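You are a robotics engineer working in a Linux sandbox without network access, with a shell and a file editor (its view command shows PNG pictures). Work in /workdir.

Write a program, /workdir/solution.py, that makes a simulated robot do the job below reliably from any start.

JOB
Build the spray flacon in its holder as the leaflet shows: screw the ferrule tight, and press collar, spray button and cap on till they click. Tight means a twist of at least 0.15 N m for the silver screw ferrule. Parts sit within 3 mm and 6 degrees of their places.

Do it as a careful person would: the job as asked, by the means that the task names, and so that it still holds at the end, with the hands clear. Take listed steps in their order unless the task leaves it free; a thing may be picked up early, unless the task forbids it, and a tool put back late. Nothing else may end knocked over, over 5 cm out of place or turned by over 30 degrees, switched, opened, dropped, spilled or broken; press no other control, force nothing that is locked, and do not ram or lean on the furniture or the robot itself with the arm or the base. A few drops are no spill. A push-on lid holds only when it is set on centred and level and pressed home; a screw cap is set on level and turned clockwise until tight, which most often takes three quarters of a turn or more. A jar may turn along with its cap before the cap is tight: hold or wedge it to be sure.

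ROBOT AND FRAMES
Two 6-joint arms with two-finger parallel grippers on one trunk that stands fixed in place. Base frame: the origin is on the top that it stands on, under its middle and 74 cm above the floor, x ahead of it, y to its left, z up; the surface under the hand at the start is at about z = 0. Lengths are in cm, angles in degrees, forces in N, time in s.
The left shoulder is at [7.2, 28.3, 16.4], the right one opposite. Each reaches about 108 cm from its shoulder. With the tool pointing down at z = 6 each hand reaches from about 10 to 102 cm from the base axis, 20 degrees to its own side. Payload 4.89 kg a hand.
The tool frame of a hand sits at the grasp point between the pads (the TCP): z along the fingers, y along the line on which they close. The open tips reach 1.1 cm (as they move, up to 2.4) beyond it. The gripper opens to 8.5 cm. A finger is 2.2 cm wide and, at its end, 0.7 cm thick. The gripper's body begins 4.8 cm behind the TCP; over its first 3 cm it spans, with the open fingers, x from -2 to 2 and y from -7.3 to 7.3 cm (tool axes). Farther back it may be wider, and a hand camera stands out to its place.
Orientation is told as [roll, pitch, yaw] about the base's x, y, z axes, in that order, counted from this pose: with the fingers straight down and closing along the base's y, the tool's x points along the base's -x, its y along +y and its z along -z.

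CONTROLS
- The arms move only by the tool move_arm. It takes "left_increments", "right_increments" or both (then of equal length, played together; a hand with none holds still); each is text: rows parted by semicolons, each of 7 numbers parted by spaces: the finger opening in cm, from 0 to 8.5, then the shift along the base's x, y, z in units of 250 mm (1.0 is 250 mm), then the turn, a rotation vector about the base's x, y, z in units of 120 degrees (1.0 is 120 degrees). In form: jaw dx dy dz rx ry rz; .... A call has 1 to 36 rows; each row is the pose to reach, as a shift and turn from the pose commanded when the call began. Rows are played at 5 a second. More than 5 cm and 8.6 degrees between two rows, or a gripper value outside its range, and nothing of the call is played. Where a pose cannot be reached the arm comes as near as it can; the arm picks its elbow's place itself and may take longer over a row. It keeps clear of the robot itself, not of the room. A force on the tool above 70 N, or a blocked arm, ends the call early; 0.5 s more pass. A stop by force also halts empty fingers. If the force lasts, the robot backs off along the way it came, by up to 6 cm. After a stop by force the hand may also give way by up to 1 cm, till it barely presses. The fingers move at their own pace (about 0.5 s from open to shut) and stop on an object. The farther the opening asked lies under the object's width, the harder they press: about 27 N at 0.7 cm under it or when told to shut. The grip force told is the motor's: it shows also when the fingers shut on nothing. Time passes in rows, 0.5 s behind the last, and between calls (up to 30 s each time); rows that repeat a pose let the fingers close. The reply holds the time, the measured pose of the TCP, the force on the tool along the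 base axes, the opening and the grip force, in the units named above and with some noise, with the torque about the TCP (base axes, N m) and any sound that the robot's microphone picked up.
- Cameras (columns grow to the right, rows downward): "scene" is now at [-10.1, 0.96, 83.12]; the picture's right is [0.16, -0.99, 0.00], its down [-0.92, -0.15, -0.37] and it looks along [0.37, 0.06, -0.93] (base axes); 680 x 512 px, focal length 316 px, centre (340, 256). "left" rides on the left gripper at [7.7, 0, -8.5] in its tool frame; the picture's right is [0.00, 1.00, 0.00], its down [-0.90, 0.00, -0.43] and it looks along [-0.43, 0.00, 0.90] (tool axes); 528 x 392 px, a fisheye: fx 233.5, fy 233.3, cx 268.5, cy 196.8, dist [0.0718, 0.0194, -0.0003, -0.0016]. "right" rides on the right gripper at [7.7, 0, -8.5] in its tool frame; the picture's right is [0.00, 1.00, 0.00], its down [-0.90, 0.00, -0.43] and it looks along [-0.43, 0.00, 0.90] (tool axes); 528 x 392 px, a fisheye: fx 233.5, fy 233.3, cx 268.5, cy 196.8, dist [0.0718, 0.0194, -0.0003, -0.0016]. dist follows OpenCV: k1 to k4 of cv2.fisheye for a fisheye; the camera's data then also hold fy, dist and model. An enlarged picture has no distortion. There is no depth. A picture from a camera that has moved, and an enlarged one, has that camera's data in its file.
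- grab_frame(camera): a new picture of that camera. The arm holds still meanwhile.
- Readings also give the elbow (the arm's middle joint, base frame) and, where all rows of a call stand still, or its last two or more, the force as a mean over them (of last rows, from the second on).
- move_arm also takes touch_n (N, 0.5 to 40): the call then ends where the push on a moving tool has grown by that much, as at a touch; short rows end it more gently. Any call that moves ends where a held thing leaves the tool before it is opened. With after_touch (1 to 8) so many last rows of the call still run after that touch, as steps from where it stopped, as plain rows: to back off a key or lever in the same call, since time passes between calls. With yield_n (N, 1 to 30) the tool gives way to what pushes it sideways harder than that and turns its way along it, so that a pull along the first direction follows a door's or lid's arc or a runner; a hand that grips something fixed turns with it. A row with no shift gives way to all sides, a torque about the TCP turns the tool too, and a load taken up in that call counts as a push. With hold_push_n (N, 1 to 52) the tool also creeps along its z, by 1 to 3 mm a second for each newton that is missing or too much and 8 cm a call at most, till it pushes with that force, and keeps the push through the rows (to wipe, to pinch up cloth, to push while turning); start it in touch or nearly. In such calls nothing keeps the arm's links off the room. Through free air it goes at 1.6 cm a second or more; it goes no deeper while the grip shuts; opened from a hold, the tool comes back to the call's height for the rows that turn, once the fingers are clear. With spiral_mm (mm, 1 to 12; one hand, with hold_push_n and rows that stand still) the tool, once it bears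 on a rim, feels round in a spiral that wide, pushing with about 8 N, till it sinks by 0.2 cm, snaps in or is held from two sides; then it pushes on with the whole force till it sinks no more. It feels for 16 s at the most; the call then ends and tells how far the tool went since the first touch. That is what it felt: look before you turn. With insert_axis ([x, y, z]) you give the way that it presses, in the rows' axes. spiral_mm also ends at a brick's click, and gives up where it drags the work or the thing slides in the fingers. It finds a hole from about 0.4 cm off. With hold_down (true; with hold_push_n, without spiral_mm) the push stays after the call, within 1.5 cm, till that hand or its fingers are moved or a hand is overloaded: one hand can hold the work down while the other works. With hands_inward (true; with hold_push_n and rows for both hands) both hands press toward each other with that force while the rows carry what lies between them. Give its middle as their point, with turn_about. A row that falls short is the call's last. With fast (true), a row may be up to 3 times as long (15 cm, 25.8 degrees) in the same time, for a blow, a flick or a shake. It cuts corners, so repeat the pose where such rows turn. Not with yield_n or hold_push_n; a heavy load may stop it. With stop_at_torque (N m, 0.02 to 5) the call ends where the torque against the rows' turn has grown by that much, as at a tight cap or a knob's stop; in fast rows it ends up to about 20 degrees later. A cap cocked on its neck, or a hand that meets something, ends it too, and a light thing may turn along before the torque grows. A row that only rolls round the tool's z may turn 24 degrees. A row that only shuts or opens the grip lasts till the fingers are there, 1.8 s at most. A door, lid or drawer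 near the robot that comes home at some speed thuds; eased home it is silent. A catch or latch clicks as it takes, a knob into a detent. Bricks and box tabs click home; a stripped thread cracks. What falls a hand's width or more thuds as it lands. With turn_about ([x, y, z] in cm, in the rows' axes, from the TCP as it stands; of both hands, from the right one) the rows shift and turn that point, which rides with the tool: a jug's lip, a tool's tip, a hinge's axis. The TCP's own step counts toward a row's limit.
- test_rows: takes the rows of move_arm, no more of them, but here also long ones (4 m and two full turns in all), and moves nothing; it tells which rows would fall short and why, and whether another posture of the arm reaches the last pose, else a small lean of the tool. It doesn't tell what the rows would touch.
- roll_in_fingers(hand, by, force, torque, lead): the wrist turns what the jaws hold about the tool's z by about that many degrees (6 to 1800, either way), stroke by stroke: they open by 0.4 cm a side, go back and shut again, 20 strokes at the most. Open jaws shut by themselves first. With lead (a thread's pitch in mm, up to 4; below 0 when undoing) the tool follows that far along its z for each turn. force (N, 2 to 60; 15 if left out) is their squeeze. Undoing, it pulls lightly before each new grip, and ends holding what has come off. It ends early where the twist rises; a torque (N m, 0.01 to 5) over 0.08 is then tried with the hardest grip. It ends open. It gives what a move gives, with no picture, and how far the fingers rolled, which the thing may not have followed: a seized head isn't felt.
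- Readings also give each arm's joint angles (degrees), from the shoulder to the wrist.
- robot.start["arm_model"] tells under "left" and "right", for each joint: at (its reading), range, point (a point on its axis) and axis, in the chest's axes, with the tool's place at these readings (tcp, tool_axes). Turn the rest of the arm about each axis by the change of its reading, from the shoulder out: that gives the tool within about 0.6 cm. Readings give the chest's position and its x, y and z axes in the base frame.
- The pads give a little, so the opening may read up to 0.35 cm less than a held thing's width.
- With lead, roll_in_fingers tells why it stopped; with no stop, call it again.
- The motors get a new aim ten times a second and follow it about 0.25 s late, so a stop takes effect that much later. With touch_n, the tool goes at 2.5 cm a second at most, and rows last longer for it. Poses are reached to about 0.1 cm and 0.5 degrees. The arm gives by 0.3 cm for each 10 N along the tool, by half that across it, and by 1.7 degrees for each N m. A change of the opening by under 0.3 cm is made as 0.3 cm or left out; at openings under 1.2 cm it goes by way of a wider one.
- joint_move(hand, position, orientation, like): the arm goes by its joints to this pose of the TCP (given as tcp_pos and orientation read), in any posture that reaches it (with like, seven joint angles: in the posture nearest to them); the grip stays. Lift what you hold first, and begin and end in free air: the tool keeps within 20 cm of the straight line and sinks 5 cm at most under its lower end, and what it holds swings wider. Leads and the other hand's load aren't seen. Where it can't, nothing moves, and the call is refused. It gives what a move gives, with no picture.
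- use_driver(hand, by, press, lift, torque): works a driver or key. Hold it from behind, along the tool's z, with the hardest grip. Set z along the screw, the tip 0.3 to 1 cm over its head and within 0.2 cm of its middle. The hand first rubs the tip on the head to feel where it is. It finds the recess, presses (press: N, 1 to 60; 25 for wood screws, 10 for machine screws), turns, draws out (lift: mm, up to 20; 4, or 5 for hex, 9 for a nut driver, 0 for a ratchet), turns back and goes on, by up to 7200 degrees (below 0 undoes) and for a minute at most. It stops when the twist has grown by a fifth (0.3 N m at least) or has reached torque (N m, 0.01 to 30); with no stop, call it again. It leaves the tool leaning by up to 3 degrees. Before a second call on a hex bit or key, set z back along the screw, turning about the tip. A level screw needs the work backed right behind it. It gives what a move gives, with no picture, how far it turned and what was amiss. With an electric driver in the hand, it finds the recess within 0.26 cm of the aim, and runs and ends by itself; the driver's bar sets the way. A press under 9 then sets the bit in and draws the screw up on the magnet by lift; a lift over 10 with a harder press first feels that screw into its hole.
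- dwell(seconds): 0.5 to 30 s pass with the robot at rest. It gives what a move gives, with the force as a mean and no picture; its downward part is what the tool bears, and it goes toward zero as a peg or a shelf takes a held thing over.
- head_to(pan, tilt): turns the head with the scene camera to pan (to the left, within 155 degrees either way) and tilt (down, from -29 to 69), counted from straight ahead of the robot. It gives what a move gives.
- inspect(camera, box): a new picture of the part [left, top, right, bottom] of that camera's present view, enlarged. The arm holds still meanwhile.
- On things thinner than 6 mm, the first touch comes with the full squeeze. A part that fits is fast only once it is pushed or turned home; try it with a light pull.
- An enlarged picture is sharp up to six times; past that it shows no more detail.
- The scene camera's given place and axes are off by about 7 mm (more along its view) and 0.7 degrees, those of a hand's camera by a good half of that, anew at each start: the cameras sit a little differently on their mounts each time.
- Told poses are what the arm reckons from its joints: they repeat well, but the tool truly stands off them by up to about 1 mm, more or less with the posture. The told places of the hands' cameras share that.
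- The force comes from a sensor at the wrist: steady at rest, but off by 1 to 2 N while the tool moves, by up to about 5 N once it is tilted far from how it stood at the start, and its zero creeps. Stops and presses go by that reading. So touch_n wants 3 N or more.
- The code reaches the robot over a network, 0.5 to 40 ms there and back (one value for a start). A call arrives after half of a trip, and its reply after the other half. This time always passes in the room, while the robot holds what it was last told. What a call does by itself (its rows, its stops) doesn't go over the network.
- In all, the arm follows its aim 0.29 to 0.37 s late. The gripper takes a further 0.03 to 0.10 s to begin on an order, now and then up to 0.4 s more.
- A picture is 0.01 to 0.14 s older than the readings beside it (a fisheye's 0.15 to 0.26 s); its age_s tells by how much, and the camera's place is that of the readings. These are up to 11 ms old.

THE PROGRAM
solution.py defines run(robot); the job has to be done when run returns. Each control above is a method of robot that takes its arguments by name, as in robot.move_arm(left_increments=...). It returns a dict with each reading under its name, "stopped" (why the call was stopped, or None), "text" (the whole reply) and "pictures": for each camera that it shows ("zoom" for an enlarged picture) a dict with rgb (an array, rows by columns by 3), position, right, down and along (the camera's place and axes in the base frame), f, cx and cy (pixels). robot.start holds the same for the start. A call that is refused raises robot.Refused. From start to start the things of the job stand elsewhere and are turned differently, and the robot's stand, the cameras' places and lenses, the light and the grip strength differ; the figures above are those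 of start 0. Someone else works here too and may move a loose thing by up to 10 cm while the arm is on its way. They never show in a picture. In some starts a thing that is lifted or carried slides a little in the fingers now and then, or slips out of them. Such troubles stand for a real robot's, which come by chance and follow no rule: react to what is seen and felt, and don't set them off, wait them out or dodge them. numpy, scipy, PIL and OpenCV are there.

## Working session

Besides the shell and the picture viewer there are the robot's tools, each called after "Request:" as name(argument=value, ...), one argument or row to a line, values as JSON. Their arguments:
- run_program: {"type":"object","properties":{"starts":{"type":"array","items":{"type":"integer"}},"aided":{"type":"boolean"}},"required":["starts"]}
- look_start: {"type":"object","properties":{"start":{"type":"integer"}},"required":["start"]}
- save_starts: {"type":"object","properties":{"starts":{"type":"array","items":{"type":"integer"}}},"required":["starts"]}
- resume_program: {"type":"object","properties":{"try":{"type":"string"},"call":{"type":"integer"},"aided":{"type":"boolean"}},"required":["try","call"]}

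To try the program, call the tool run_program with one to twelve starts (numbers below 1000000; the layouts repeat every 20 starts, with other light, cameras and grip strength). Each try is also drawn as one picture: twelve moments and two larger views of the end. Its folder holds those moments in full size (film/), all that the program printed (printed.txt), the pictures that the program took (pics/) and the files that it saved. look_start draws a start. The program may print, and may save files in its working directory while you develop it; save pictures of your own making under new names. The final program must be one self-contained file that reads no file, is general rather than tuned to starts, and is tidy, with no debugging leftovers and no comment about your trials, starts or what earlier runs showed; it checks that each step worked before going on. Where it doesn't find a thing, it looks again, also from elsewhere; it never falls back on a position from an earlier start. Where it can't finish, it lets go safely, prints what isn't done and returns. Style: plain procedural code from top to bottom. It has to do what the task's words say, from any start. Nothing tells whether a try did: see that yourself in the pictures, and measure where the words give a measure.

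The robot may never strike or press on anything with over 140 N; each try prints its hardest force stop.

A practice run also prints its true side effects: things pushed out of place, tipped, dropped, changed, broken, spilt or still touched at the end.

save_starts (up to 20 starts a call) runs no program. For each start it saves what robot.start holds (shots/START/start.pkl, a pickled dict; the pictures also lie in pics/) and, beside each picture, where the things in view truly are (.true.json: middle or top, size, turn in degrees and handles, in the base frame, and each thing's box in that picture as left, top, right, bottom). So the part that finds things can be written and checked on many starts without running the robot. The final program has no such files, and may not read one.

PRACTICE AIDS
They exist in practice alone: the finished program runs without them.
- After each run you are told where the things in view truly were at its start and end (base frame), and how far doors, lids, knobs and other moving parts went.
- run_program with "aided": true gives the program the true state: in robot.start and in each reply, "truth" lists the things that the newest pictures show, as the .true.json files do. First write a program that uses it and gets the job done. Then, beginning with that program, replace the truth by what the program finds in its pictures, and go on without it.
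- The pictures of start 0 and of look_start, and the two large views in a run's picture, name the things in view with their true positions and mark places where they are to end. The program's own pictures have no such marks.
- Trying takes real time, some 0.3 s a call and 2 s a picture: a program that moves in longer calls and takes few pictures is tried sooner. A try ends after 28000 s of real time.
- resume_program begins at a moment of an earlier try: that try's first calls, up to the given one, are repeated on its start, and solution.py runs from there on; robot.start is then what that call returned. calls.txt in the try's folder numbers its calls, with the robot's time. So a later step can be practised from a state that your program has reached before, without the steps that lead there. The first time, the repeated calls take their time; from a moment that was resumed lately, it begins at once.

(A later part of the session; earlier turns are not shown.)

```bash
cd /workdir && cut -c1-210 runs/015_start40/trace.txt | head -150
```

```text
   2.3    mv l [36. 46. 36.  0.  0.] {}  [35.99, 45.9, 35.98] [-0.2, -0.2, 0.0] F [-0.1, -0.4, 0.1] T 0.03 w 8.53 0.1 
   3.2    mv r [ 54.47 -13.46  36.    -0.1    0.1 ] {}  [54.5, -13.43, 36.03] [0.0, 0.0, -0.1] F [-0.5, 0.4, -0.8] T -0.01 w 8.53 0.0 
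   4.8    mv r [ 46. -18.  36.   0.   0.] {}  [46.03, -18.0, 35.99] [0.0, 0.0, -0.1] F [-0.3, 0.2, -0.1] T 0.0 w 8.53 0.1 
   4.8 look #0 overview
   6.7    mv r [ 28. -18.  36.   0.   0.] {}  [28.01, -17.98, 35.99] [0.0, 0.0, -0.1] F [0.0, -0.4, 0.2] T 0.01 w 8.53 0.1 
   6.7 look #1 overview
   9.4    mv r [28. 18. 36.  0.  0.] {}  [27.98, 17.98, 35.99] [0.0, 0.0, -0.1] F [-0.3, 0.1, 0.3] T 0.01 w 8.53 0.2 
   9.4 look #2 overview
  11.3    mv r [46. 18. 36.  0.  0.] {}  [46.01, 18.01, 36.0] [0.0, 0.1, -0.1] F [-0.5, -0.9, 0.0] T 0.01 w 8.53 0.1 
  11.3 look #3 overview
  11.3 best_sighting ((view, view, view, view), holder) -> holder@[33.38  6.67  1.18] y88.3 t0.0
  17.0    mv r [31.38  1.67 15.   -0.    0.  ] {}  [31.44, 1.68, 15.03] [0.0, 0.0, -0.1] F [-0.7, -0.2, 0.4] T 0.02 w 8.53 0.2 
  17.0 look #4 calibrate
  18.7    mv r [31.38 11.67 15.   -0.    0.  ] {}  [31.36, 11.7, 15.04] [0.0, 0.1, -0.1] F [0.0, -1.2, 0.3] T 0.01 w 8.53 0.0 
  18.7 look #5 calibrate
  22.2    mv r [33.38  6.67 15.   90.    0.  ] {}  [33.37, 6.71, 15.0] [0.1, -0.1, 90.1] F [-1.0, -0.3, -0.2] T 0.01 w 8.53 0.1 
  22.2 look #6 calibrate
  27.9    mv r [ 33.38   6.67  15.   -90.     0.  ] {}  [33.39, 6.73, 14.99] [-0.1, -0.2, -89.9] F [-0.7, -0.4, 0.7] T -0.01 w 8.53 0.0 
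  27.9 look #7 calibrate
  27.9 calibrated right [-0.14 -0.56  0.57  0.42  0.07 -0.21] holder@[32.9   6.61  1.18] y89.9 t0.0
  27.9 best_sighting ((view, view, view, view), sleeve) -> sleeve@[25.05 13.2   1.78] y1.6 t0.0
  27.9 best_sighting ((view, view, view, view), cap) -> cap@[ 37.03 -20.64   1.95] y-113.4 t90.0
  27.9 best_sighting ((view, view, view, view), plate) -> plate@[40.93  0.22  0.6 ] y173.4 t0.0
  27.9 best_sighting ((view, view, view, view), collar) -> collar@[23.58  0.42  1.55] y0.0 t0.0
  27.9 best_sighting ((view, view, view, view), insert) -> insert@[27.52 18.58  0.75] y0.0 t0.0
  27.9 best_sighting ((view, view, view, view), stand) -> stand@[42.14 20.65  3.88] y0.0 t0.0
  27.9 best_sighting ((view, view, view, view), flacon) -> flacon@[35.59 -5.84  4.5 ] y172.1 t0.0
  27.9 best_sighting ((view, view, view, view), ferrule) -> ferrule@[23.51 -8.07  1.3 ] y0.0 t0.0
  27.9 best_sighting ((view, view, view, view), button) -> button@[15.36  6.14  0.66] y0.0 t0.0
  27.9 choose_grasp (sleeve@[25.05 13.2   1.78] y1.6 t0.0) -> ([25.05 13.2   4.14  1.58  0.  ], 3.90)
  43.0    mv r [25.05 13.2   9.05  1.58  0.  ] {}  [25.04, 13.18, 9.05] [0.0, -0.1, 1.7] F [-1.0, -0.4, 0.6] T 0.02 w 5.33 0.1 
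  43.0 look #8 approach
  43.0    refine sight 0.80 sleeve@[25.05 13.16  1.78] y1.7 t0.0 d [ 0.01 -0.04  0.  ]
  43.0 sight (view, sleeve) -> sleeve@[25.05 13.16  1.78] y1.7 t0.0
  44.1    mv r [25.05 13.16  6.39  1.72  0.  ] {}  [25.07, 13.21, 6.42] [0.0, 0.0, 1.7] F [-0.3, -0.5, 0.1] T 0.01 w 5.33 0.0 
  45.8    mv r [25.05 13.16  4.14  1.72  0.  ] {'touch_n': 6}  [25.04, 13.19, 4.16] [0.0, -0.1, 1.7] F [-0.3, -0.4, 0.5] T 0.01 w 5.33 0.1 
  47.7    mv r  {'jaw': 0}  [25.04, 13.19, 4.19] [0.0, -0.1, 1.7] F [-0.9, -0.6, 0.6] T 0.01 w 3.88 29.4 
  48.5    mv r [25.05 13.16  5.64  1.72  0.  ] {}  [25.03, 13.18, 5.62] [0.0, -0.1, 1.7] F [-0.4, -0.5, -0.7] T 0.0 w 3.88 29.6 
  48.5 pick_up (sleeve) -> True
  52.2    mv r [32.9   6.6   8.04 89.91  0.  ] {}  [32.93, 6.68, 8.04] [0.0, 0.1, 89.8] F [-0.5, -0.3, 0.0] T 0.0 w 3.88 30.0 
  52.2 look #9 measure_in_hand
  52.2    refine measure_in_hand 0.55 sleeve@[32.85  6.81  5.62] y89.7 t0.2 d [-0.08  0.13  0.  ]
  53.5    mv r [32.97  6.47  7.14 90.    0.  ] {}  [33.04, 6.49, 7.19] [0.0, 0.1, 89.8] F [-0.2, 0.3, 0.1] T 0.01 w 3.88 29.6 
  55.0    mv r [32.97  6.47  4.79 90.    0.  ] {'touch_n': 5} STOP [33.04, 6.46, 6.23] [0.0, 0.2, 89.8] F [-0.5, -1.3, -0.4] T 0.01 w 3.88 29.3 ['stopped in row 5 (right hand): TOUCH; ']
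  55.8    mv r [32.97  6.45  6.38 90.    0.  ] {}  [33.01, 6.45, 6.44] [0.0, 0.1, 89.8] F [-0.5, 0.2, -0.1] T -0.01 w 3.88 29.5 
  57.9    mv r [32.97  6.45  4.79 90.    0.  ] {'touch_n': 5} STOP [32.99, 6.45, 4.99] [0.0, 0.1, 89.8] F [-0.6, -0.9, 1.0] T 0.03 w 3.88 30.1 ['stopped in row 6 (right hand): TOUCH; ']
  57.9 sink ([32.97  6.47  4.99 90.    0.  ], [-0.5 -0.3  0. ]) -> 0.00
  57.9 put_on (sleeve) -> True
  59.2    mv r  {'jaw': 5.3}  [32.99, 6.44, 4.99] [0.0, 0.1, 89.8] F [-0.8, -0.2, 0.7] T 0.02 w 5.28 0.0 
  60.4    mv r [32.97  6.45  8.86 90.    0.  ] {}  [33.0, 6.49, 8.87] [0.0, 0.1, 89.8] F [-0.6, 0.0, -0.2] T -0.02 w 5.28 0.0 
  60.4 look #10 check_seat
  60.4    refine check_seat 0.82 sleeve@[32.89  6.62  2.58] y89.8 t0.0 d [-0.    0.01  0.  ]
  60.4 check_seat (sleeve) -> True
  60.4 choose_grasp (flacon@[35.59 -5.84  4.5 ] y172.1 t0.0) -> ([ 35.59  -5.84   6.81 172.07   0.  ], 3.20)
  64.3    mv r [ 35.59  -5.84  14.5  172.07   0.  ] {}  [35.57, -5.86, 14.48] [0.2, -0.2, 172.0] F [-0.5, 0.2, -0.2] T 0.0 w 4.6 0.0 
  64.3 look #11 approach
  64.3    refine sight 0.59 flacon@[35.55 -5.85  4.5 ] y172.6 t0.0 d [-0.05 -0.01  0.  ]
  64.3 sight (view, flacon) -> flacon@[35.55 -5.85  4.5 ] y172.6 t0.0
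  65.4    mv r [ 35.55  -5.85  11.91 172.57   0.  ] {}  [35.59, -5.83, 11.92] [0.2, -0.2, 172.5] F [-0.3, 0.3, 0.0] T 0.01 w 4.6 0.0 
  68.3    mv r [ 35.55  -5.85   6.81 172.57   0.  ] {'touch_n': 6}  [35.61, -5.82, 6.82] [0.2, -0.2, 172.5] F [-0.6, -0.1, 0.2] T 0.02 w 4.6 0.0 
  69.6    mv r  {'jaw': 0}  [35.6, -5.83, 6.84] [0.3, -0.2, 172.4] F [-0.8, -0.8, 0.2] T 0.0 w 3.2 30.0 
  70.4    mv r [ 35.55  -5.85   8.31 172.57   0.  ] {}  [35.54, -5.86, 8.25] [0.2, -0.2, 172.4] F [-0.4, -0.8, -1.1] T 0.0 w 3.2 29.6 
  70.4 pick_up (flacon) -> True
  74.0    mv r [32.89  6.58 12.69 89.63  0.  ] {}  [32.91, 6.59, 12.69] [-0.2, -0.1, 90.0] F [-0.2, -0.4, -1.2] T 0.01 w 3.2 30.1 
  74.0 look #12 measure_in_hand
  74.0    refine measure_in_hand 0.49 flacon@[32.85  6.67 10.35] y91.1 t0.5 d [-0.07  0.04  0.  ]
  75.2    mv r [32.96  6.54 11.79 88.66  0.  ] {}  [33.03, 6.63, 11.79] [-0.2, -0.1, 88.5] F [-0.2, -0.4, -1.4] T 0.01 w 3.2 30.0 
  78.8    mv r [32.96  6.54  7.84 88.66  0.  ] {'touch_n': 5} STOP [33.02, 6.61, 8.04] [-0.1, -0.1, 88.5] F [-0.3, -0.4, 0.6] T 0.02 w 3.2 29.8 ['stopped in row 14 (right hand): TOUCH; ']
  78.8 sink ([32.96  6.54  8.04 88.66  0.  ], [-0.2 -0.4 -1.2]) -> -0.00
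  78.8 put_on (flacon) -> True
  80.0    mv r  {'jaw': 4.6}  [33.02, 6.61, 8.03] [-0.1, -0.1, 88.5] F [-0.3, -0.5, 0.4] T 0.01 w 4.65 0.0 
  81.5    mv r [32.96  6.54 14.71 88.66  0.  ] {}  [32.98, 6.59, 14.69] [-0.1, -0.1, 88.5] F [-0.4, -0.1, -0.6] T -0.01 w 4.65 0.0 
  81.5 look #13 check_seat
  81.5    refine check_seat 0.51 flacon@[32.95  6.62  5.7 ] y89.0 t0.0 d [0.06 0.   0.  ]
  81.5 check_seat (flacon) -> True
  81.5 choose_grasp (plate@[40.93  0.22  0.6 ] y173.4 t0.0) -> ([40.93  0.22  2.49 -6.65  0.  ], 3.86)
  85.6    mv r [40.93  0.22  6.7  -6.65  0.  ] {}  [40.97, 0.26, 6.7] [-0.1, -0.1, -6.6] F [-0.1, 0.6, 0.6] T 0.01 w 5.25 0.2 
  85.6 look #14 approach
  85.6    refine sight 0.79 plate@[40.9   0.21  0.6 ] y173.2 t0.0 d [-0.03 -0.01  0.  ]
  85.6 sight (view, plate) -> plate@[40.9   0.21  0.6 ] y173.2 t0.0
  86.7    mv r [40.9   0.21  4.04 -6.76  0.  ] {}  [40.89, 0.27, 4.01] [-0.1, 0.0, -6.6] F [0.0, -0.3, 0.3] T 0.0 w 5.25 0.1 
  88.1    mv r [40.9   0.21  2.49 -6.76  0.  ] {'touch_n': 6}  [40.86, 0.27, 2.49] [-0.1, 0.0, -6.6] F [-0.1, -0.5, 0.4] T 0.02 w 5.25 0.1 
  89.4    mv r  {'jaw': 0}  [40.86, 0.27, 2.5] [-0.1, -0.1, -6.6] F [-0.6, -0.2, 0.9] T 0.0 w 3.92 29.6 
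  90.2    mv r [40.9   0.21  3.99 -6.76  0.  ] {}  [40.96, 0.25, 3.97] [-0.1, 0.0, -6.6] F [-0.4, 0.1, -0.8] T -0.01 w 3.92 30.0 
  90.2 pick_up (plate) -> True
  94.2    mv r [ 32.95   6.67  14.2  -90.87   0.  ] {}  [32.96, 6.75, 14.19] [-0.1, 0.1, -90.6] F [0.0, -0.6, -0.5] T 0.0 w 3.92 30.1 
  94.2 look #15 measure_in_hand
  94.2    refine measure_in_hand 0.74 plate@[32.88  6.7  12.29] y90.0 t0.2 d [-0.07 -0.01  0.  ]
  95.3    mv r [ 33.03   6.68  13.3  -91.64   0.  ] {}  [33.08, 6.74, 13.26] [-0.1, 0.1, -91.6] F [-0.5, -0.1, 0.4] T 0.01 w 3.92 29.6 
  98.4    mv r [ 33.03   6.68   9.8  -91.64   0.  ] {'touch_n': 5} STOP [33.09, 6.7, 10.33] [-0.1, 0.0, -91.5] F [-0.5, -0.2, 1.1] T 0.0 w 3.88 29.9 ['stopped in row 12 (right hand): TOUCH; ']
  99.2    mv r [ 33.01   6.69  10.48 -91.64   0.  ] {}  [33.08, 6.7, 10.47] [-0.1, 0.1, -91.6] F [-0.6, 0.0, -0.1] T 0.0 w 3.88 29.2 
 100.3    mv r [ 33.01   6.69   9.8  -91.64   0.  ] {'touch_n': 5} STOP [33.09, 6.7, 10.32] [-0.1, 0.0, -91.6] F [-0.3, 0.0, 1.0] T 0.0 w 3.88 29.1 ['stopped in row 3 (right hand): TOUCH; ']
 101.2    mv r [ 33.01   6.7   10.47 -91.64   0.  ] {}  [33.1, 6.7, 10.4] [-0.1, 0.1, -91.6] F [-0.3, -0.4, -0.1] T 0.0 w 3.88 29.3 
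 102.6    mv r [ 33.01   6.7    9.8  -91.64   0.  ] {'touch_n': 8} STOP [33.03, 6.7, 10.28] [0.0, -0.2, -91.6] F [-0.6, -0.4, 0.5] T 0.0 w 3.88 29.6 ['stopped in row 3 (right hand): TOUCH; ']
 103.4    mv r [ 32.99   6.71  10.43 -91.64   0.  ] {}  [33.04, 6.78, 10.44] [-0.1, -0.2, -91.6] F [-0.1, -1.1, -0.6] T 0.01 w 3.88 29.7 
 104.8    mv r [ 32.99   6.71   9.8  -91.64   0.  ] {'touch_n': 8} STOP [33.06, 6.74, 10.29] [0.0, -0.3, -91.6] F [-0.3, -1.3, 1.6] T 0.02 w 3.88 30.0 ['stopped in row 3 (right hand): TOUCH; ']
 105.7    mv r [ 32.98   6.69  10.44 -91.64   0.  ] {}  [33.07, 6.74, 10.38] [-0.1, -0.2, -91.6] F [0.4, -0.8, 0.1] T -0.01 w 3.88 30.1 
 105.7 sink ([ 33.03   6.68  10.   -91.64   0.  ], [ 0.  -0.6 -0.5]) -> 0.29
 122.9    mv r  {'hold_push_n': 8, 'spiral_mm': 3} STOP [33.2, 6.58, 10.21] [-0.4, 1.4, -91.1] F [-3.8, 2.5, 6.8] T 0.09 w 3.88 29.8 ['the right tool went since the first touch: [0.13, -0.14, -0.02]']
 123.8    mv r [ 33.2    6.58  10.21 -91.1    1.4 ] {}  [33.19, 6.52, 10.27] [0.0, 1.0, -90.5] F [-2.3, 0.8, 0.8] T 0.04 w 3.88 29.8 
 125.0    mv r [ 33.2    6.58   9.8  -91.1    1.4 ] {'touch_n': 5} STOP [33.19, 6.55, 10.24] [-0.1, 1.2, -90.4] F [-0.9, -0.6, 0.6] T 0.02 w 3.88 29.6 ['stopped in row 2 (right hand): TOUCH; ']
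 125.8    mv r [ 33.18   6.58  10.39 -91.1    1.4 ] {}  [33.22, 6.5, 10.36] [-0.1, 1.1, -90.5] F [-0.6, -0.1, -1.0] T 0.01 w 3.88 29.8 
 127.0    mv r [ 33.18   6.58   9.8  -91.1    1.4 ] {'touch_n': 5} STOP [33.16, 6.54, 10.23] [-0.1, 1.2, -90.5] F [-0.8, -0.6, 0.7] T 0.02 w 3.88 29.9 ['stopped in row 2 (right hand): TOUCH; ']
 127.8    mv r [ 33.16   6.58  10.38 -91.1    1.4 ] {}  [33.15, 6.46, 10.38] [-0.1, 0.9, -90.4] F [0.1, 0.2, -1.1] T -0.01 w 3.88 29.8 
 129.0    mv r [ 33.16   6.58   9.8  -91.1    1.4 ] {'touch_n': 8} STOP [33.17, 6.52, 10.27] [-0.1, 0.8, -90.4] F [-1.1, -0.9, 1.3] T 0.01 w 3.88 29.5 ['stopped in row 2 (right hand): TOUCH; ']
 129.9    mv r [ 33.13   6.57  10.42 -91.1    1.4 ] {}  [33.17, 6.54, 10.35] [-0.1, 0.7, -90.4] F [-0.2, -0.7, -0.5] T 0.0 w 3.88 30.0 
 131.3    mv r [ 33.13   6.57   9.8  -91.1    1.4 ] {'touch_n': 8} STOP [33.17, 6.54, 10.23] [-0.1, 1.2, -90.3] F [-1.2, -1.0, 1.0] T 0.01 w 3.88 29.6 ['stopped in row 3 (right hand): TOUCH; ']
 132.2    mv r [ 33.1    6.56  10.38 -91.1    1.4 ] {}  [33.15, 6.45, 10.32] [-0.1, 0.8, -90.3] F [-0.8, 0.5, -0.4] T -0.01 w 3.88 29.7 
 132.2 sink ([ 33.03   6.68  10.   -91.64   0.  ], [ 0.  -0.6 -0.5]) -> 0.23
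 132.2 put_on (plate) -> False
 133.5    mv r [ 33.1    6.56  14.28 -91.1    1.4 ] {}  [33.15, 6.45, 14.27] [-0.1, 0.7, -90.4] F [-0.7, -0.7, -0.7] T -0.02 w 3.88 29.6 
 137.7    mv r [35.94 -7.93  3.51  0.    0.  ] {}  [35.94, -8.06, 3.52] [0.1, -0.6, 0.9] F [-0.3, -1.0, 0.1] T -0.01 w 3.88 29.6 
 139.2    mv r [35.94 -7.93  2.21  0.    0.  ] {'touch_n': 4} STOP [35.96, -8.08, 2.85] [0.1, -0.5, 0.9] F [-0.6, 0.3, 1.5] T 0.0 w 3.88 30.0 ['stopped in row 5 (right hand): TOUCH; ']
 140.4    mv r  {'jaw': 5.26}  [35.96, -8.08, 2.84] [0.1, -0.5, 0.9] F [-0.6, 0.4, 0.8] T 0.0 w 5.25 0.0 
 141.7    mv r [35.94 -7.93  6.06  0.    0.  ] {}  [35.94, -8.05, 6.03] [0.1, -0.5, 0.9] F [-0.2, -0.5, -0.4] T 0.0 w 5.25 0.0 
 141.7 choose_grasp (plate@[36.  -8.   0.6] y-179.4 t0.0) -> ([36.   -8.    2.49  0.61  0.  ], 3.86)
 143.2    mv r [36.   -8.    6.7   0.61  0.  ] {}  [36.03, -8.06, 6.7] [0.1, -0.6, 1.4] F [-0.1, -0.5, -1.0] T -0.01 w 5.25 0.1 
 143.2 look #16 approach
 143.2    refine sight 0.79 plate@[36.04 -7.94  0.6 ] y-179.0 t0.0 d [0.04 0.06 0.  ]
 143.2 sight (view, plate) -> plate@[36.04 -7.94  0.6 ] y-179.0 t0.0
 144.3    mv r [36.04 -7.94  4.04  1.01  0.  ] {}  [36.05, -8.05, 3.98] [0.1, -0.5, 1.9] F [-0.6, -0.4, 0.3] T 0.01 w 5.25 0.1 
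 145.8    mv r [36.04 -7.94  2.49  1.01  0.  ] {'touch_n': 6}  [36.1, -8.07, 2.51] [0.0, -0.4, 1.8] F [0.0, -0.4, 0.3] T 0.0 w 5.25 0.0 
 147.3    mv r  {'jaw': 0}  [36.1, -8.07, 2.51] [0.1, -0.5, 1.8] F [-0.1, -0.4, 0.3] T 0.0 w 3.92 30.0 
 148.1    mv r [36.04 -7.94  3.99  1.01  0.  ] {}  [36.04, -8.09, 3.93] [0.0, -0.4, 1.8] F [-0.3, -0.9, -1.4] T -0.02 w 3.92 30.0 
 148.1 pick_up (plate) -> True
 152.2    mv r [32.95  6.69 14.21 89.76  0.  ] {}  [33.0, 6.66, 14.23] [0.1, -0.5, 90.7] F [0.1, -0.9, 0.0] T -0.02 w 3.88 30.6 
 152.2 look #17 measure_in_hand
 152.2    refine measure_in_hand 0.41 plate@[32.99  6.65 12.32] y-89.4 t0.0 d [-0.01  0.05  0.  ]
 153.4    mv r [32.96  6.64 13.31 89.11  0.  ] {}  [32.99, 6.54, 13.33] [0.1, -0.5, 89.8] F [-0.4, -0.3, -0.1] T 0.0 w 3.88 29.6 
 155.3    mv r [32.96  6.64  9.81 89.11  0.  ] {'touch_n': 5} STOP [33.04, 6.58, 12.13] [0.1, -0.4, 89.8] F [-0.5, -0.9, 1.3] T 0.01 w 3.88 30.3 ['stopped in row 7 (right hand): TOUCH; ']
 156.2    mv r [32.94  6.64 12.28 89.11  0.  ] {}  [33.02, 6.58, 12.25] [0.1, -0.5, 89.8] F [-0.2, -0.9, 0.1] T 0.01 w 3.88 30.5 
 157.3    mv r [32.94  6.64  9.81 89.11  0.  ] {'touch_n': 5} STOP [33.03, 6.6, 12.14] [0.1, -0.4, 89.8] F [-0.5, -1.0, 1.3] T 0.0 w 3.88 29.3 ['stopped in row 3 (right hand): TOUCH; ']
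 158.2    mv r [32.93  6.64 12.29 89.11  0.  ] {}  [33.04, 6.59, 12.24] [0.1, -0.5, 89.8] F [-0.2, -0.8, 0.1] T 0.0 w 3.88 29.9 
 159.5    mv r [32.93  6.64  9.81 89.11  0.  ] {'touch_n': 8} STOP [33.04, 6.59, 12.11] [0.1, -0.5, 89.8] F [-0.6, -0.3, 1.0] T -0.01 w 3.88 29.5 ['stopped in row 4 (right hand): TOUCH; ']
 160.3    mv r [32.91  6.66 12.26 89.11  0.  ] {}  [32.94, 6.59, 12.25] [0.1, -0.4, 89.8] F [-0.2, -0.2, 0.0] T -0.02 w 3.88 29.6 
 161.6    mv r [32.91  6.66  9.81 89.11  0.  ] {'touch_n': 8} STOP [33.03, 6.61, 12.11] [0.1, -0.4, 89.8] F [-0.3, -0.3, 0.9] T 0.0 w 3.88 30.0 ['stopped in row 4 (right hand): TOUCH; ']
 162.5    mv r [32.9   6.67 12.26 89.11  0.  ] {}  [32.94, 6.54, 12.23] [0.1, -0.4, 89.8] F [-0.5, -0.2, -0.2] T -0.01 w 3.88 30.1 
 162.5 sink ([32.96  6.64 10.01 89.11  0.  ], [ 0.1 -0.9  0. ]) -> 2.10
 168.7    mv r  {'hold_push_n': 8, 'spiral_mm': 3} STOP [33.07, 6.36, 10.32] [0.1, -1.3, 89.9] F [-0.2, -0.8, 1.3] T 0.0 w 3.88 29.8 ['the right tool went since the first touch: [0.07, -0.23, -1.77]', 'stopped 
 169.5    mv r [33.07  6.36 10.32 89.9  -1.3 ] {}  [33.06, 6.36, 10.33] [0.1, -1.2, 89.9] F [-0.2, -0.4, 0.4] T 0.01 w 3.88 30.3 
 170.7    mv r [33.07  6.36  9.81 89.9  -1.3 ] {'touch_n': 5} STOP [33.07, 6.38, 10.32] [0.1, -1.3, 89.9] F [-0.1, -0.4, 1.2] T 0.0 w 3.88 29.7 ['stopped in row 2 (right hand): TOUCH; ']
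 171.5    mv r [33.06  6.37 10.47 89.9  -1.3 ] {}  [33.04, 6.36, 10.46] [0.0, -1.2, 89.9] F [-0.1, -0.1, -0.3] T -0.01 w 3.88 29.2 
 172.7    mv r [33.06  6.37  9.81 89.9  -1.3 ] {'touch_n': 5} STOP [33.08, 6.38, 10.32] [0.1, -1.3, 89.9] F [-0.5, 0.0, 1.3] T 0.0 w 3.88 29.8 ['stopped in row 3 (right hand): TOUCH; ']
 173.6    mv r [33.05  6.4  10.47 89.9  -1.3 ] {}  [33.07, 6.38, 10.46] [0.0, -1.2, 89.9] F [-0.1, -0.2, 0.0] T -0.01 w 3.88 30.2 
 175.0    mv r [33.05  6.4   9.81 89.9  -1.3 ] {'touch_n': 8} STOP [33.11, 6.39, 10.32] [0.0, -1.3, 89.9] F [-0.1, -0.5, 1.1] T -0.01 w 3.88 30.3 ['stopped in row 3 (right hand): TOUCH; ']
 175.8    mv r [33.04  6.41 10.47 89.9  -1.3 ] {}  [32.99, 6.41, 10.41] [0.0, -1.2, 89.9] F [-0.1, 0.0, -0.3] T 0.0 w 3.88 30.0 
 177.2    mv r [33.04  6.41  9.81 89.9  -1.3 ] {'touch_n': 8} STOP [33.05, 6.43, 10.35] [0.0, -1.3, 89.9] F [-0.1, -0.4, 1.0] T -0.01 w 3.88 29.8 ['stopped in row 3 (right hand): TOUCH; ']
 178.1    mv r [33.04  6.42 10.5  89.9  -1.3 ] {}  [33.04, 6.41, 10.47] [0.0, -1.2, 89.9] F [0.2, -0.2, -0.2] T 0.0 w 3.88 29.8 
 178.1 sink ([32.96  6.64 10.01 89.11  0.  ], [ 0.1 -0.9  0. ]) -> 0.34
 178.1 put_on (plate) -> False
```

View /workdir/runs/015_start40/film.png

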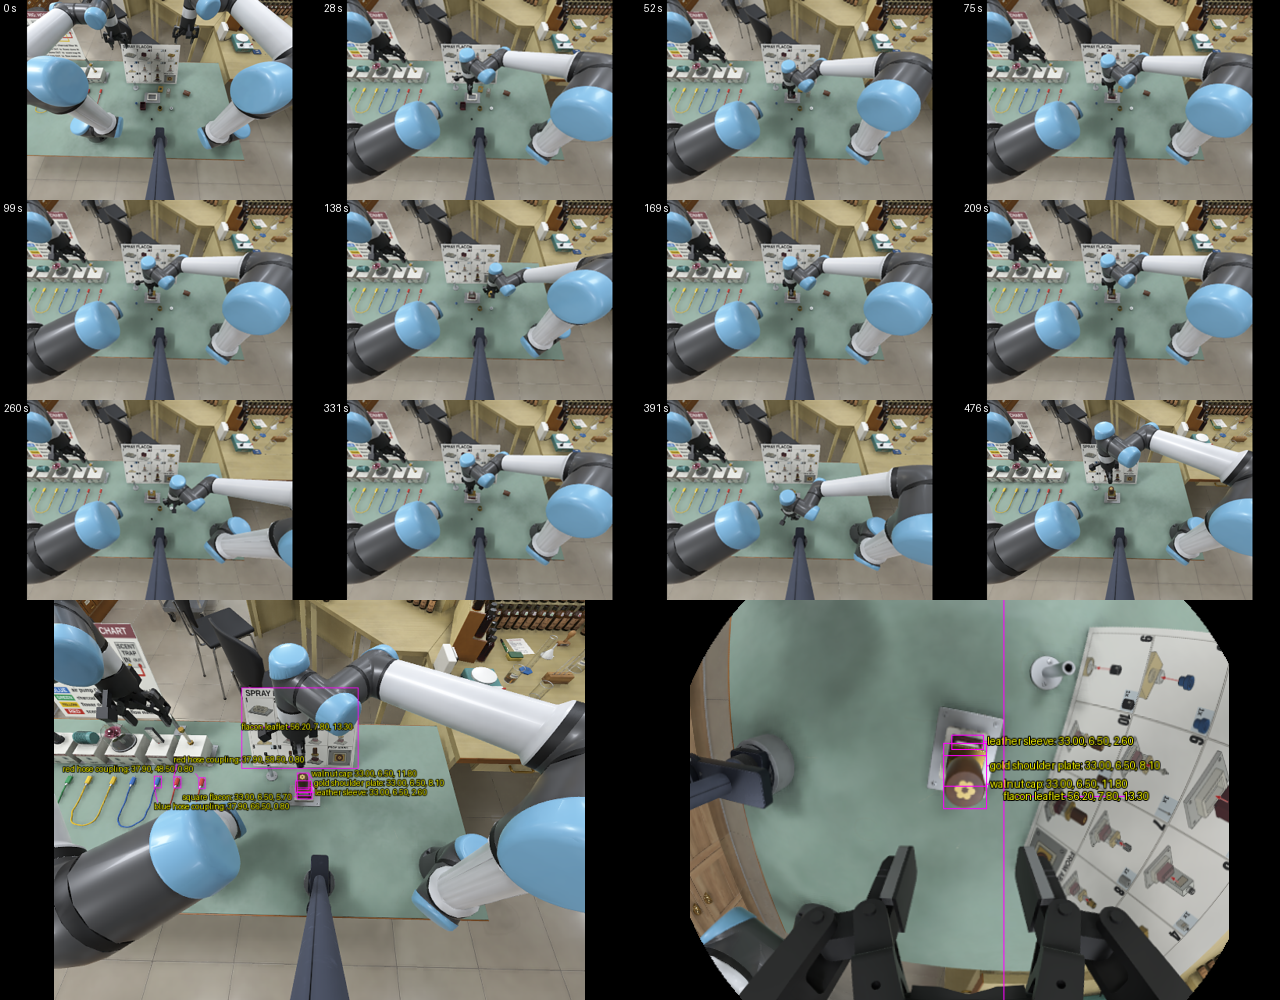

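```bash
cd /workdir && cut -c1-200 runs/015_start40/trace.txt | tail -n +151 | grep -v "mv r.*\] {}  " | sed 's/stopped in row/row/; s/(right hand)//' | head -190
```

```text
 185.0    mv r [36.02 -8.01  2.24  0.    0.  ] {'touch_n': 4} STOP [36.01, -8.02, 2.92] [-0.2, 0.1, 0.2] F [-0.3, -0.9, 1.2] T 0.0 w 3.88 29.7 ['row 5 : TOUCH; ']
 186.2    mv r  {'jaw': 5.26}  [36.01, -8.02, 2.91] [-0.2, 0.1, 0.2] F [-0.5, -1.0, 0.4] T -0.01 w 5.25 0.0 
 187.5 choose_grasp (plate@[36.  -8.   0.6] y179.9 t0.0) -> ([36.   -8.    2.49 -0.14  0.  ], 3.86)
 189.0 look #18 approach
 189.0    refine sight 0.78 plate@[35.93 -7.97  0.6 ] y-179.9 t0.0 d [0.04 0.03 0.  ]
 189.0 sight (view, plate) -> plate@[35.93 -7.97  0.6 ] y-179.9 t0.0
 191.6    mv r [35.93 -7.97  2.49  0.09  0.  ] {'touch_n': 6}  [35.94, -8.01, 2.49] [-0.2, 0.1, 0.2] F [-0.6, -0.5, 0.4] T 0.0 w 5.25 0.1 
 193.5    mv r  {'jaw': 0}  [35.94, -8.01, 2.49] [-0.2, 0.1, 0.2] F [-0.7, -0.8, 0.3] T 0.01 w 3.88 29.6 
 194.4 pick_up (plate) -> True
 198.5 look #19 measure_in_hand
 198.5    refine measure_in_hand 0.40 plate@[32.85  6.63 12.34] y-91.0 t0.1 d [-0.08  0.07  0.  ]
 201.8    mv r [33.03  6.56  9.79 88.97  0.  ] {'touch_n': 5} STOP [33.08, 6.58, 11.76] [-0.1, 0.2, 89.0] F [-0.3, -0.1, 1.3] T -0.02 w 3.88 29.4 ['row 8 : TOUCH; ']
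 203.8    mv r [33.02  6.58  9.79 88.97  0.  ] {'touch_n': 5} STOP [33.03, 6.57, 11.76] [-0.1, 0.2, 89.0] F [-0.2, -0.6, 1.0] T 0.0 w 3.88 30.1 ['row 3 : TOUCH; ']
 206.0    mv r [33.01  6.58  9.79 88.97  0.  ] {'touch_n': 8} STOP [33.05, 6.6, 11.76] [0.0, 0.2, 89.0] F [-0.3, -0.6, 1.1] T -0.02 w 3.88 29.6 ['row 4 : TOUCH; ']
 208.1    mv r [33.01  6.58  9.79 88.97  0.  ] {'touch_n': 8} STOP [32.98, 6.61, 11.76] [-0.1, 0.2, 89.0] F [-0.7, -0.5, 1.1] T -0.01 w 3.88 30.3 ['row 4 : TOUCH; ']
 209.0 sink ([33.03  6.56  9.99 88.97  0.  ], [ 0.  -0.7 -0.2]) -> 1.77
 215.1    mv r  {'hold_push_n': 8, 'spiral_mm': 3} STOP [33.15, 6.38, 9.99] [0.3, 0.0, 89.1] F [-0.8, -0.7, 1.0] T 0.01 w 3.88 29.6 ['the right tool went since the first touch: [0.14, -0.19, -1.77]', 
 216.8    mv r [33.15  6.38  9.79 89.1   0.  ] {'touch_n': 5}  [33.16, 6.39, 9.98] [0.3, 0.0, 89.1] F [-1.1, -1.0, 4.4] T 0.02 w 3.88 29.5 
 216.8 sink ([33.03  6.56  9.99 88.97  0.  ], [ 0.  -0.7 -0.2]) -> -0.01
 216.8 put_on (plate) -> True
 218.5    mv r  {'jaw': 5.26}  [33.15, 6.39, 9.98] [0.3, 0.0, 89.1] F [-0.1, -0.6, -0.1] T 0.0 w 5.33 0.0 
 219.8 look #20 check_seat
 219.8    refine check_seat 0.89 plate@[33.01  6.61  8.1 ] y89.2 t0.0 d [ 0.06 -0.01  0.  ]
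 219.8 check_seat (plate) -> True
 219.8 choose_grasp (insert@[27.52 18.58  0.75] y0.0 t0.0) -> ([27.52 18.58  3.24 90.    0.  ], 1.82)
 222.5 look #21 approach
 222.5    refine sight 0.80 insert@[27.56 18.57  0.75] y0.0 t0.0 d [ 0.04 -0.    0.  ]
 222.5 sight (view, insert) -> insert@[27.56 18.57  0.75] y0.0 t0.0
 224.9    mv r [27.56 18.57  3.24 90.    0.  ] {'touch_n': 6}  [27.6, 18.6, 3.24] [0.1, 0.2, 90.0] F [-0.2, -0.3, 0.1] T 0.0 w 3.25 0.1 
 226.1    mv r  {'jaw': 0}  [27.6, 18.6, 3.24] [0.1, 0.2, 90.0] F [-0.3, -0.3, 0.6] T 0.0 w 1.85 30.1 
 227.0 pick_up (insert) -> True
 229.3 look #22 measure_in_hand
 229.3    refine measure_in_hand 0.65 insert@[32.9   6.59 12.47] y-0.0 t0.0 d [-0.1   0.01  0.  ]
 232.7    mv r [33.11  6.62 12.34 90.    0.  ] {'touch_n': 5} STOP [33.13, 6.68, 12.55] [0.1, 0.2, 90.0] F [0.0, -0.5, 1.0] T 0.01 w 1.85 29.8 ['row 6 : TOUCH; ']
 232.7 sink ([33.11  6.62 12.54 90.    0.  ], [-0.5  0.9 -0.3]) -> 0.01
 232.7 put_on (insert) -> True
 233.9    mv r  {'jaw': 3.2199999999999998}  [33.13, 6.68, 12.55] [0.1, 0.2, 90.0] F [-0.1, -0.3, 0.0] T 0.01 w 3.25 0.0 
 235.2 look #23 check_seat
 235.2    refine check_seat 0.95 insert@[33.03  6.66 10.05] y89.2 t0.0 d [0.02 0.05 0.  ]
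 235.2 check_seat (insert) -> True
 235.2 choose_grasp (pump@[42.14 20.65  5.75] y0.0 t0.0) -> ([42.14 20.65 11.14 15.    0.  ], 1.80)
 238.8 look #24 approach
 238.8    refine sight 0.74 stand@[42.09 20.64  3.88] y0.0 t0.0 d [ 0.1  -0.01  0.  ]
 238.8    refine sight 0.32 pump@[42.17 20.64  5.75] y0.0 t0.0 d [ 0.07 -0.    0.  ]
 238.8 sight (view, pump) -> pump@[42.17 20.64  5.75] y0.0 t0.0
 241.8    mv r [42.17 20.64 11.14 15.    0.  ] {'touch_n': 6}  [42.17, 20.68, 11.13] [-0.1, 0.2, 15.2] F [-0.4, -0.9, 0.1] T -0.01 w 3.25 0.1 
 243.0    mv r  {'jaw': 0}  [42.21, 20.64, 11.14] [-0.3, 0.1, 15.2] F [1.4, -2.2, 1.1] T 0.0 w 1.8 30.1 
 244.7 pick_up (pump) -> True
 246.9 look #25 measure_in_hand
 246.9    refine measure_in_hand 0.25 pump@[33.06  6.66 17.39] y-15.1 t0.1 d [0.02 0.02 0.  ]
 254.9    mv r [33.07  6.66 12.94 -0.    0.  ] {'touch_n': 5} STOP [33.18, 6.68, 13.15] [-0.2, 0.2, 0.1] F [0.1, -0.7, 1.2] T 0.0 w 1.8 30.3 ['row 30 : TOUCH; ']
 254.9 sink ([33.07  6.66 13.14 -0.    0.  ], [ 0.2  0.2 -0.2]) -> 0.01
 254.9 put_on (pump) -> True
 256.2    mv r  {'jaw': 3.2}  [33.07, 6.69, 13.15] [-0.2, 0.2, 0.1] F [-0.1, -0.3, 0.0] T -0.01 w 3.2 0.2 
 257.4 look #26 check_seat
 257.4    refine check_seat 0.62 pump@[32.95  6.74  7.75] y89.2 t0.0 d [-0.09  0.08  0.  ]
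 257.4 check_seat (pump) -> True
 257.4 choose_grasp (ferrule@[23.51 -8.07  1.3 ] y0.0 t0.0) -> ([23.51 -8.07  3.27 -0.    0.  ], 2.40)
 260.2 look #27 approach
 260.2    refine sight 0.66 ferrule@[23.56 -8.09  1.3 ] y0.0 t0.0 d [-0.06 -0.02  0.  ]
 260.2 sight (view, ferrule) -> ferrule@[23.56 -8.09  1.3 ] y0.0 t0.0
 262.9    mv r [23.56 -8.09  3.27 -0.    0.  ] {'touch_n': 6}  [23.55, -8.07, 3.28] [0.1, 0.0, 0.1] F [-0.4, -0.4, 0.1] T 0.0 w 3.8 0.0 
 264.2    mv r  {'jaw': 0}  [23.55, -8.07, 3.28] [0.1, 0.0, 0.1] F [-0.7, -0.3, 0.1] T 0.01 w 2.4 29.7 
 265.0 pick_up (ferrule) -> True
 272.0 look #28 measure_in_hand
 272.0    refine measure_in_hand 0.73 ferrule@[32.75  6.8  15.72] y-153.0 t0.4 d [-0.2   0.03  0.  ]
 276.9    mv r [ 33.16   6.72  12.63 207.24   0.  ] {'touch_n': 5} STOP [33.2, 6.67, 12.83] [0.0, 0.1, -152.9] F [-0.5, -0.8, 1.5] T 0.01 w 2.4 29.5 ['row 14 : TOUCH; ']
 276.9 sink ([ 33.16   6.72  12.83 207.24   0.  ], [-0.3 -1.  -0.3]) -> -0.00
 282.8    mv r [  33.16    6.72   12.83 -102.94    0.  ] {'hold_push_n': 4, 'stop_at_torque': 0.08} STOP [33.16, 6.68, 12.58] [0.1, -0.1, -103.2] F [-0.5, -1.4, 2.8] T 0.02 w 2.35 29.9 
 284.7    mv r  {'jaw': 3.8}  [33.15, 6.67, 12.59] [0.1, -0.1, -103.1] F [0.0, -0.3, -0.2] T 0.0 w 3.8 0.1 
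 290.3    mv r  {'jaw': 0}  [32.94, 6.78, 12.64] [0.1, 0.1, -152.6] F [0.4, -2.0, 0.5] T -0.03 w 2.35 30.2 
 298.5    mv r [  32.95    6.74   12.59 -102.94    0.  ] {'hold_push_n': 4, 'stop_at_torque': 0.08}  [32.99, 6.74, 12.41] [0.1, -0.3, -102.9] F [-0.1, -3.0, 2.8] T 0.02 w 2.33 29.7 
 300.4    mv r  {'jaw': 3.8}  [32.97, 6.82, 12.4] [0.0, 0.4, -102.9] F [0.0, -0.8, -0.4] T 0.0 w 3.85 0.1 
 306.0    mv r  {'jaw': 0}  [32.97, 6.81, 12.36] [-0.2, 0.4, -152.5] F [0.7, -2.2, -0.3] T -0.02 w 2.4 29.7 
 309.0    mv r [  32.95    6.74   12.4  -102.94    0.  ] {'hold_push_n': 4, 'stop_at_torque': 0.08} STOP [32.94, 6.66, 12.27] [-0.2, 0.6, 105.7] F [0.4, -0.5, 0.5] T -0.06 w 2.35 30.4 ['row
 353.9 screw_tight ([ 33.16   6.72  12.38 207.24   0.  ], [-0.3 -1.  -0.3]) -> True
 353.9 put_on (ferrule) -> True
 355.2    mv r  {'jaw': 3.8}  [32.9, 6.71, 12.26] [0.3, 0.6, 13.8] F [0.2, -0.5, -0.3] T -0.02 w 3.85 0.1 
 356.4 look #29 check_seat
 356.4    refine check_seat 0.62 ferrule@[32.92  6.63 10.4 ] y89.2 t0.0 d [-0.03 -0.11  0.  ]
 356.4 check_seat (ferrule) -> True
 356.4 choose_grasp (collar@[23.58  0.42  1.55] y0.0 t0.0) -> ([23.58  0.42  2.83 15.    0.  ], 2.94)
 358.8 look #30 approach
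 358.8    refine sight 0.76 collar@[23.73  0.36  1.55] y0.0 t0.0 d [0.03 0.05 0.  ]
 358.8 sight (view, collar) -> collar@[23.73  0.36  1.55] y0.0 t0.0
 361.9    mv r [23.73  0.36  2.83 15.    0.  ] {'touch_n': 6}  [23.7, 0.36, 2.85] [-0.2, 0.0, 15.3] F [-0.3, 0.1, 0.0] T -0.01 w 4.35 0.1 
 363.2    mv r  {'jaw': 0}  [23.7, 0.36, 2.85] [-0.2, 0.0, 15.3] F [-0.2, -0.2, 0.6] T 0.0 w 2.95 29.9 
 364.1 pick_up (collar) -> True
 366.4 look #31 measure_in_hand
 366.4    refine measure_in_hand 0.55 collar@[32.78  6.68 15.99] y-15.1 t0.3 d [-0.13  0.06  0.  ]
 372.1    mv r [ 32.97   6.53  11.55 -30.     0.  ] {'touch_n': 5}  [32.97, 6.55, 11.69] [0.1, -0.2, -29.7] F [0.8, -0.9, 2.3] T 0.01 w 2.88 30.2 
 372.1 sink ([ 32.97   6.53  11.75 -30.     0.  ], [-0.8 -0.5  0.1]) -> -0.06
 373.6    mv r [ 32.97   6.53  10.77 -30.     0.  ] {'touch_n': 14} STOP [33.03, 6.56, 11.68] [0.0, -0.1, -29.7] F [0.2, -0.7, 2.4] T 0.0 w 2.88 29.3 ['row 4 : TOUCH; ']
 375.7    mv r [ 32.97   6.53  10.35 -30.     0.  ] {'touch_n': 24} STOP [33.06, 6.53, 11.56] [0.0, -0.1, -29.7] F [-0.1, -1.0, 1.7] T 0.02 w 2.88 29.7 ['heard: snap', 'row 7 : 
 376.6 press_home ([ 32.97   6.53  11.55 -30.     0.  ]) -> True
 376.6 put_on (collar) -> True
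 377.8    mv r  {'jaw': 4.34}  [32.98, 6.55, 11.59] [-0.1, 0.2, -29.6] F [-0.4, -0.1, 0.0] T -0.02 w 4.33 0.0 
 379.3 look #32 check_seat
 379.3    refine check_seat 0.79 collar@[32.88  6.66 10.25] y89.2 t0.0 d [-0.04  0.04  0.  ]
 379.3 check_seat (collar) -> True
 379.3 choose_grasp (button@[15.36  6.14  0.66] y0.0 t0.0) -> ([ 15.36   6.14   2.85 -30.     0.  ], 1.38)
 382.1 look #33 approach
 382.1    refine sight 0.84 button@[15.44  6.1   0.66] y0.0 t0.0 d [-0.04  0.08  0.  ]
 382.1 sight (view, button) -> button@[15.44  6.1   0.66] y0.0 t0.0
 382.1 look #34 find_mark
 382.1    refine find_mark 0.91 button@[15.41  6.1   0.66] y0.0 t0.0 d [-0.03  0.    0.  ]
 382.1 nozzle_direction (view, button@[15.41  6.1   0.66] y0.0 t0.0) -> None
 386.5 look #35 find_mark
 386.5    refine find_mark 0.90 button@[15.42  6.1   0.66] y0.0 t0.0 d [-0.02  0.    0.  ]
 386.5 nozzle_direction (view, button@[15.42  6.1   0.66] y0.0 t0.0) -> -98.98
 392.8    mv r [ 15.44   6.1    2.85 -30.     0.  ] {'touch_n': 6}  [15.43, 6.1, 2.85] [-0.1, 0.2, -29.6] F [-0.7, -0.2, 0.4] T 0.0 w 2.8 0.0 
 394.1    mv r  {'jaw': 0}  [15.43, 6.1, 2.84] [-0.1, 0.2, -29.6] F [-0.4, -0.3, 0.5] T 0.0 w 1.35 29.6 
 394.9 pick_up (button) -> True
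 398.9 look #36 measure_in_hand
 398.9    refine measure_in_hand 0.68 button@[32.75  6.67 15.04] y179.6 t0.4 d [-0.16 -0.04  0.  ]
 401.7    mv r [  33.05    6.72   15.04 -111.45    0.  ] {'touch_n': 5}  [33.04, 6.73, 15.11] [0.1, -0.2, -111.0] F [-0.8, -0.6, 3.0] T -0.01 w 1.35 29.8 
 401.7 sink ([  33.05    6.72   15.24 -111.45    0.  ], [-0.6 -0.3 -0.6]) -> -0.13
 403.4    mv r [  33.05    6.72   14.26 -111.45    0.  ] {'touch_n': 14} STOP [33.07, 6.75, 15.01] [0.0, -0.2, -111.0] F [-0.9, -0.9, 1.4] T 0.0 w 1.35 29.7 ['heard: snap', 'row 4 (right ha
 404.2 press_home ([  33.05    6.72   15.04 -111.45    0.  ]) -> True
 404.2 put_on (button) -> True
 405.5    mv r  {'jaw': 2.78}  [33.04, 6.77, 15.13] [0.0, -0.2, -111.0] F [-0.4, -0.5, 0.2] T -0.01 w 2.75 0.0 
 406.8 look #37 check_seat
 406.8    refine check_seat 0.84 button@[32.89  6.69 12.86] y89.2 t0.0 d [0.   0.03 0.  ]
 406.8 check_seat (button) -> True
 406.8 choose_grasp (cap@[ 37.03 -20.64   1.95] y-113.4 t90.0) -> ([  37.03  -20.64    2.99 -113.37    0.  ], 3.90)
 409.8 look #38 approach
 409.8    refine sight 0.55 cap@[ 36.98 -20.54   1.95] y-112.4 t90.0 d [ 0.07 -0.02  0.  ]
 409.8 sight (view, cap) -> cap@[ 36.98 -20.54   1.95] y-112.4 t90.0
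 411.4 look #39 foot_end_checked
 411.4    refine foot_end_checked 0.67 cap@[ 36.91 -20.62   1.95] y65.5 t90.0 d [-0.07 -0.07  0.  ]
 411.4 foot_end_checked (cap@[ 36.98 -20.54   1.95] y-112.4 t90.0) -> cap@[ 36.91 -20.62   1.95] y65.5 t90.0
 416.8    mv r [  36.98  -20.54    2.99 -112.44    0.  ] {'touch_n': 6}  [36.99, -20.51, 2.98] [0.0, -0.1, -112.0] F [-0.1, -0.5, 0.2] T 0.0 w 5.35 0.1 
 418.7    mv r  {'jaw': 0}  [37.0, -20.5, 2.98] [0.0, -0.2, -112.0] F [-0.6, -0.4, 3.0] T -0.02 w 3.85 29.8 
 422.9    mv r [ 39.96 -17.87   2.66 -71.41   0.  ] {'touch_n': 4} STOP [40.0, -17.8, 2.99] [0.0, -0.1, -71.4] F [-0.2, 0.0, 0.3] T 0.01 w 3.85 29.5 ['row 5 : TOUCH; ']
 424.2    mv r  {'jaw': 5.3}  [40.0, -17.8, 2.99] [0.0, 0.0, -71.4] F [-0.4, 0.2, 0.0] T -0.01 w 5.33 0.1 
 425.7 pick_up (cap) -> False
 425.7 choose_grasp (cap@[ 40.   -18.     1.95] y106.1 t90.0) -> ([ 40.   -18.     2.99 -73.89   0.  ], 3.90)
 427.2 look #40 approach
 427.2    refine sight 0.77 cap@[ 40.37 -17.87   1.95] y110.4 t90.0 d [0.03 0.02 0.  ]
 427.2 sight (view, cap) -> cap@[ 40.37 -17.87   1.95] y110.4 t90.0
 428.8 look #41 foot_end_checked
 428.8    refine foot_end_checked 0.75 cap@[ 40.32 -17.9    1.95] y109.3 t90.0 d [-0.04 -0.03  0.  ]
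 428.8 foot_end_checked (cap@[ 40.37 -17.87   1.95] y110.4 t90.0) -> cap@[ 40.32 -17.9    1.95] y109.3 t90.0
 435.2    mv r [ 40.88 -19.48   2.47 -70.68  60.  ] {'touch_n': 6}  [40.93, -19.51, 2.47] [0.6, 59.9, -70.0] F [-3.1, -1.4, -3.3] T -0.4 w 5.33 0.1 
 437.2    mv r  {'jaw': 0}  [40.93, -19.51, 2.48] [0.7, 59.9, -70.0] F [-3.6, -1.0, -3.6] T -0.41 w 3.8 29.6 
 443.6    mv r [ 40.15 -17.41   4.02 -70.68 -30.  ] {'touch_n': 4} STOP [40.16, -17.43, 4.31] [-0.2, -30.0, -70.6] F [0.6, 0.9, 2.0] T -0.06 w 3.8 30.0 ['row 5 : TOUCH; ']
 444.9    mv r  {'jaw': 5.3}  [40.16, -17.43, 4.3] [-0.2, -30.0, -70.6] F [0.3, 1.1, 1.6] T -0.05 w 5.28 0.2 
 447.4 pick_up (cap) -> False
 447.4 choose_grasp (cap@[ 40.33 -17.91   2.6 ] y0.0 t0.0) -> ([ 40.33 -17.91   4.84 -75.     0.  ], 3.90)
 449.9 look #42 approach
 449.9    refine sight 0.74 cap@[ 40.26 -17.94   2.6 ] y0.0 t0.0 d [-0.06  0.09  0.  ]
 449.9 sight (view, cap) -> cap@[ 40.26 -17.94   2.6 ] y0.0 t0.0
 449.9 look #43 find_mark
 449.9    refine find_mark 0.60 cap@[ 40.24 -17.92   2.6 ] y0.0 t0.0 d [-0.02  0.02  0.  ]
 449.9 ring_harmonic (view, cap@[ 40.24 -17.92   2.6 ] y0.0 t0.0, (0.60, 0.75, 0.90), 5.20, 6, [[12.69 12.85 12.96 ... 13.6  13.6  13.67]
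 [12.77 12.85 12.88 ... 13.6  13.6  13.67]
 [12.85 12.85 12.88 ... 13.6  13.56 13.56]
 ...
 [13.75 13.71 13.71 ... 14.14 14.14 14.18]
 [13.82 13.75 13.67 ... 14.14 14.14 14.14]
 [13.82 13.71 13.67 ... 14.07 14.14 14.21]]) -> (3.36, 0.67)
 454.5    mv r [ 40.26 -17.94   4.84 -75.     0.  ] {'touch_n': 6}  [40.28, -17.87, 4.8] [-0.1, 0.0, -75.0] F [-0.1, 0.0, 0.2] T 0.0 w 5.28 0.0 
 456.4    mv r  {'jaw': 0}  [40.27, -17.87, 4.82] [-0.1, 0.0, -75.0] F [0.1, -0.3, 0.1] T -0.01 w 3.8 29.7 
 457.3 pick_up (cap) -> True
 460.4 look #44 measure_in_hand
 460.4    refine measure_in_hand 0.63 cap@[32.83  6.7  17.56] y-0.3 t0.4 d [-0.07 -0.04  0.  ]
 464.3    mv r [ 32.95   6.79  14.02 -79.18   0.  ] {'touch_n': 5} STOP [33.0, 6.78, 16.51] [0.2, 0.2, -78.7] F [-0.6, -0.2, -0.4] T 0.0 w 3.8 29.1 ['row 11 : TOUCH; ']
 466.4    mv r [ 32.93   6.8   14.02 -79.18   0.  ] {'touch_n': 5} STOP [32.95, 6.75, 16.44] [0.2, 0.2, -78.7] F [-0.2, -0.6, 0.1] T 0.0 w 3.8 29.5 ['row 3 : TOUCH; ']
 469.7    mv r [ 32.92   6.8   14.02 -79.18   0.  ] {'touch_n': 8}  [32.97, 6.8, 14.17] [0.2, 0.2, -78.7] F [-0.1, -0.8, 2.2] T 0.0 w 3.8 29.8 
 469.7 sink ([ 32.95   6.79  14.22 -79.18   0.  ], [ 0.1 -0.6  0. ]) -> -0.05
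 471.4    mv r [ 32.92   6.8   13.14 -79.18   0.  ] {'touch_n': 14} STOP [32.96, 6.77, 14.07] [0.2, 0.3, -78.6] F [-0.2, -0.2, 1.9] T 0.01 w 3.8 29.1 ['heard: snap', 'row 5 : TO
 472.2 press_home ([ 32.95   6.79  13.92 -79.18   0.  ]) -> True
 472.2 put_on (cap) -> True
 473.5    mv r  {'jaw': 5.3}  [32.95, 6.77, 14.1] [0.2, 0.2, -79.2] F [0.1, 0.4, 0.5] T 0.0 w 5.28 0.0 
 474.9 look #45 check_seat
 474.9    refine check_seat 0.69 cap@[32.93  6.53 11.7 ] y89.2 t0.0 d [ 0.04 -0.17  0.  ]
 474.9 check_seat (cap) -> True
The flacon is built.
```

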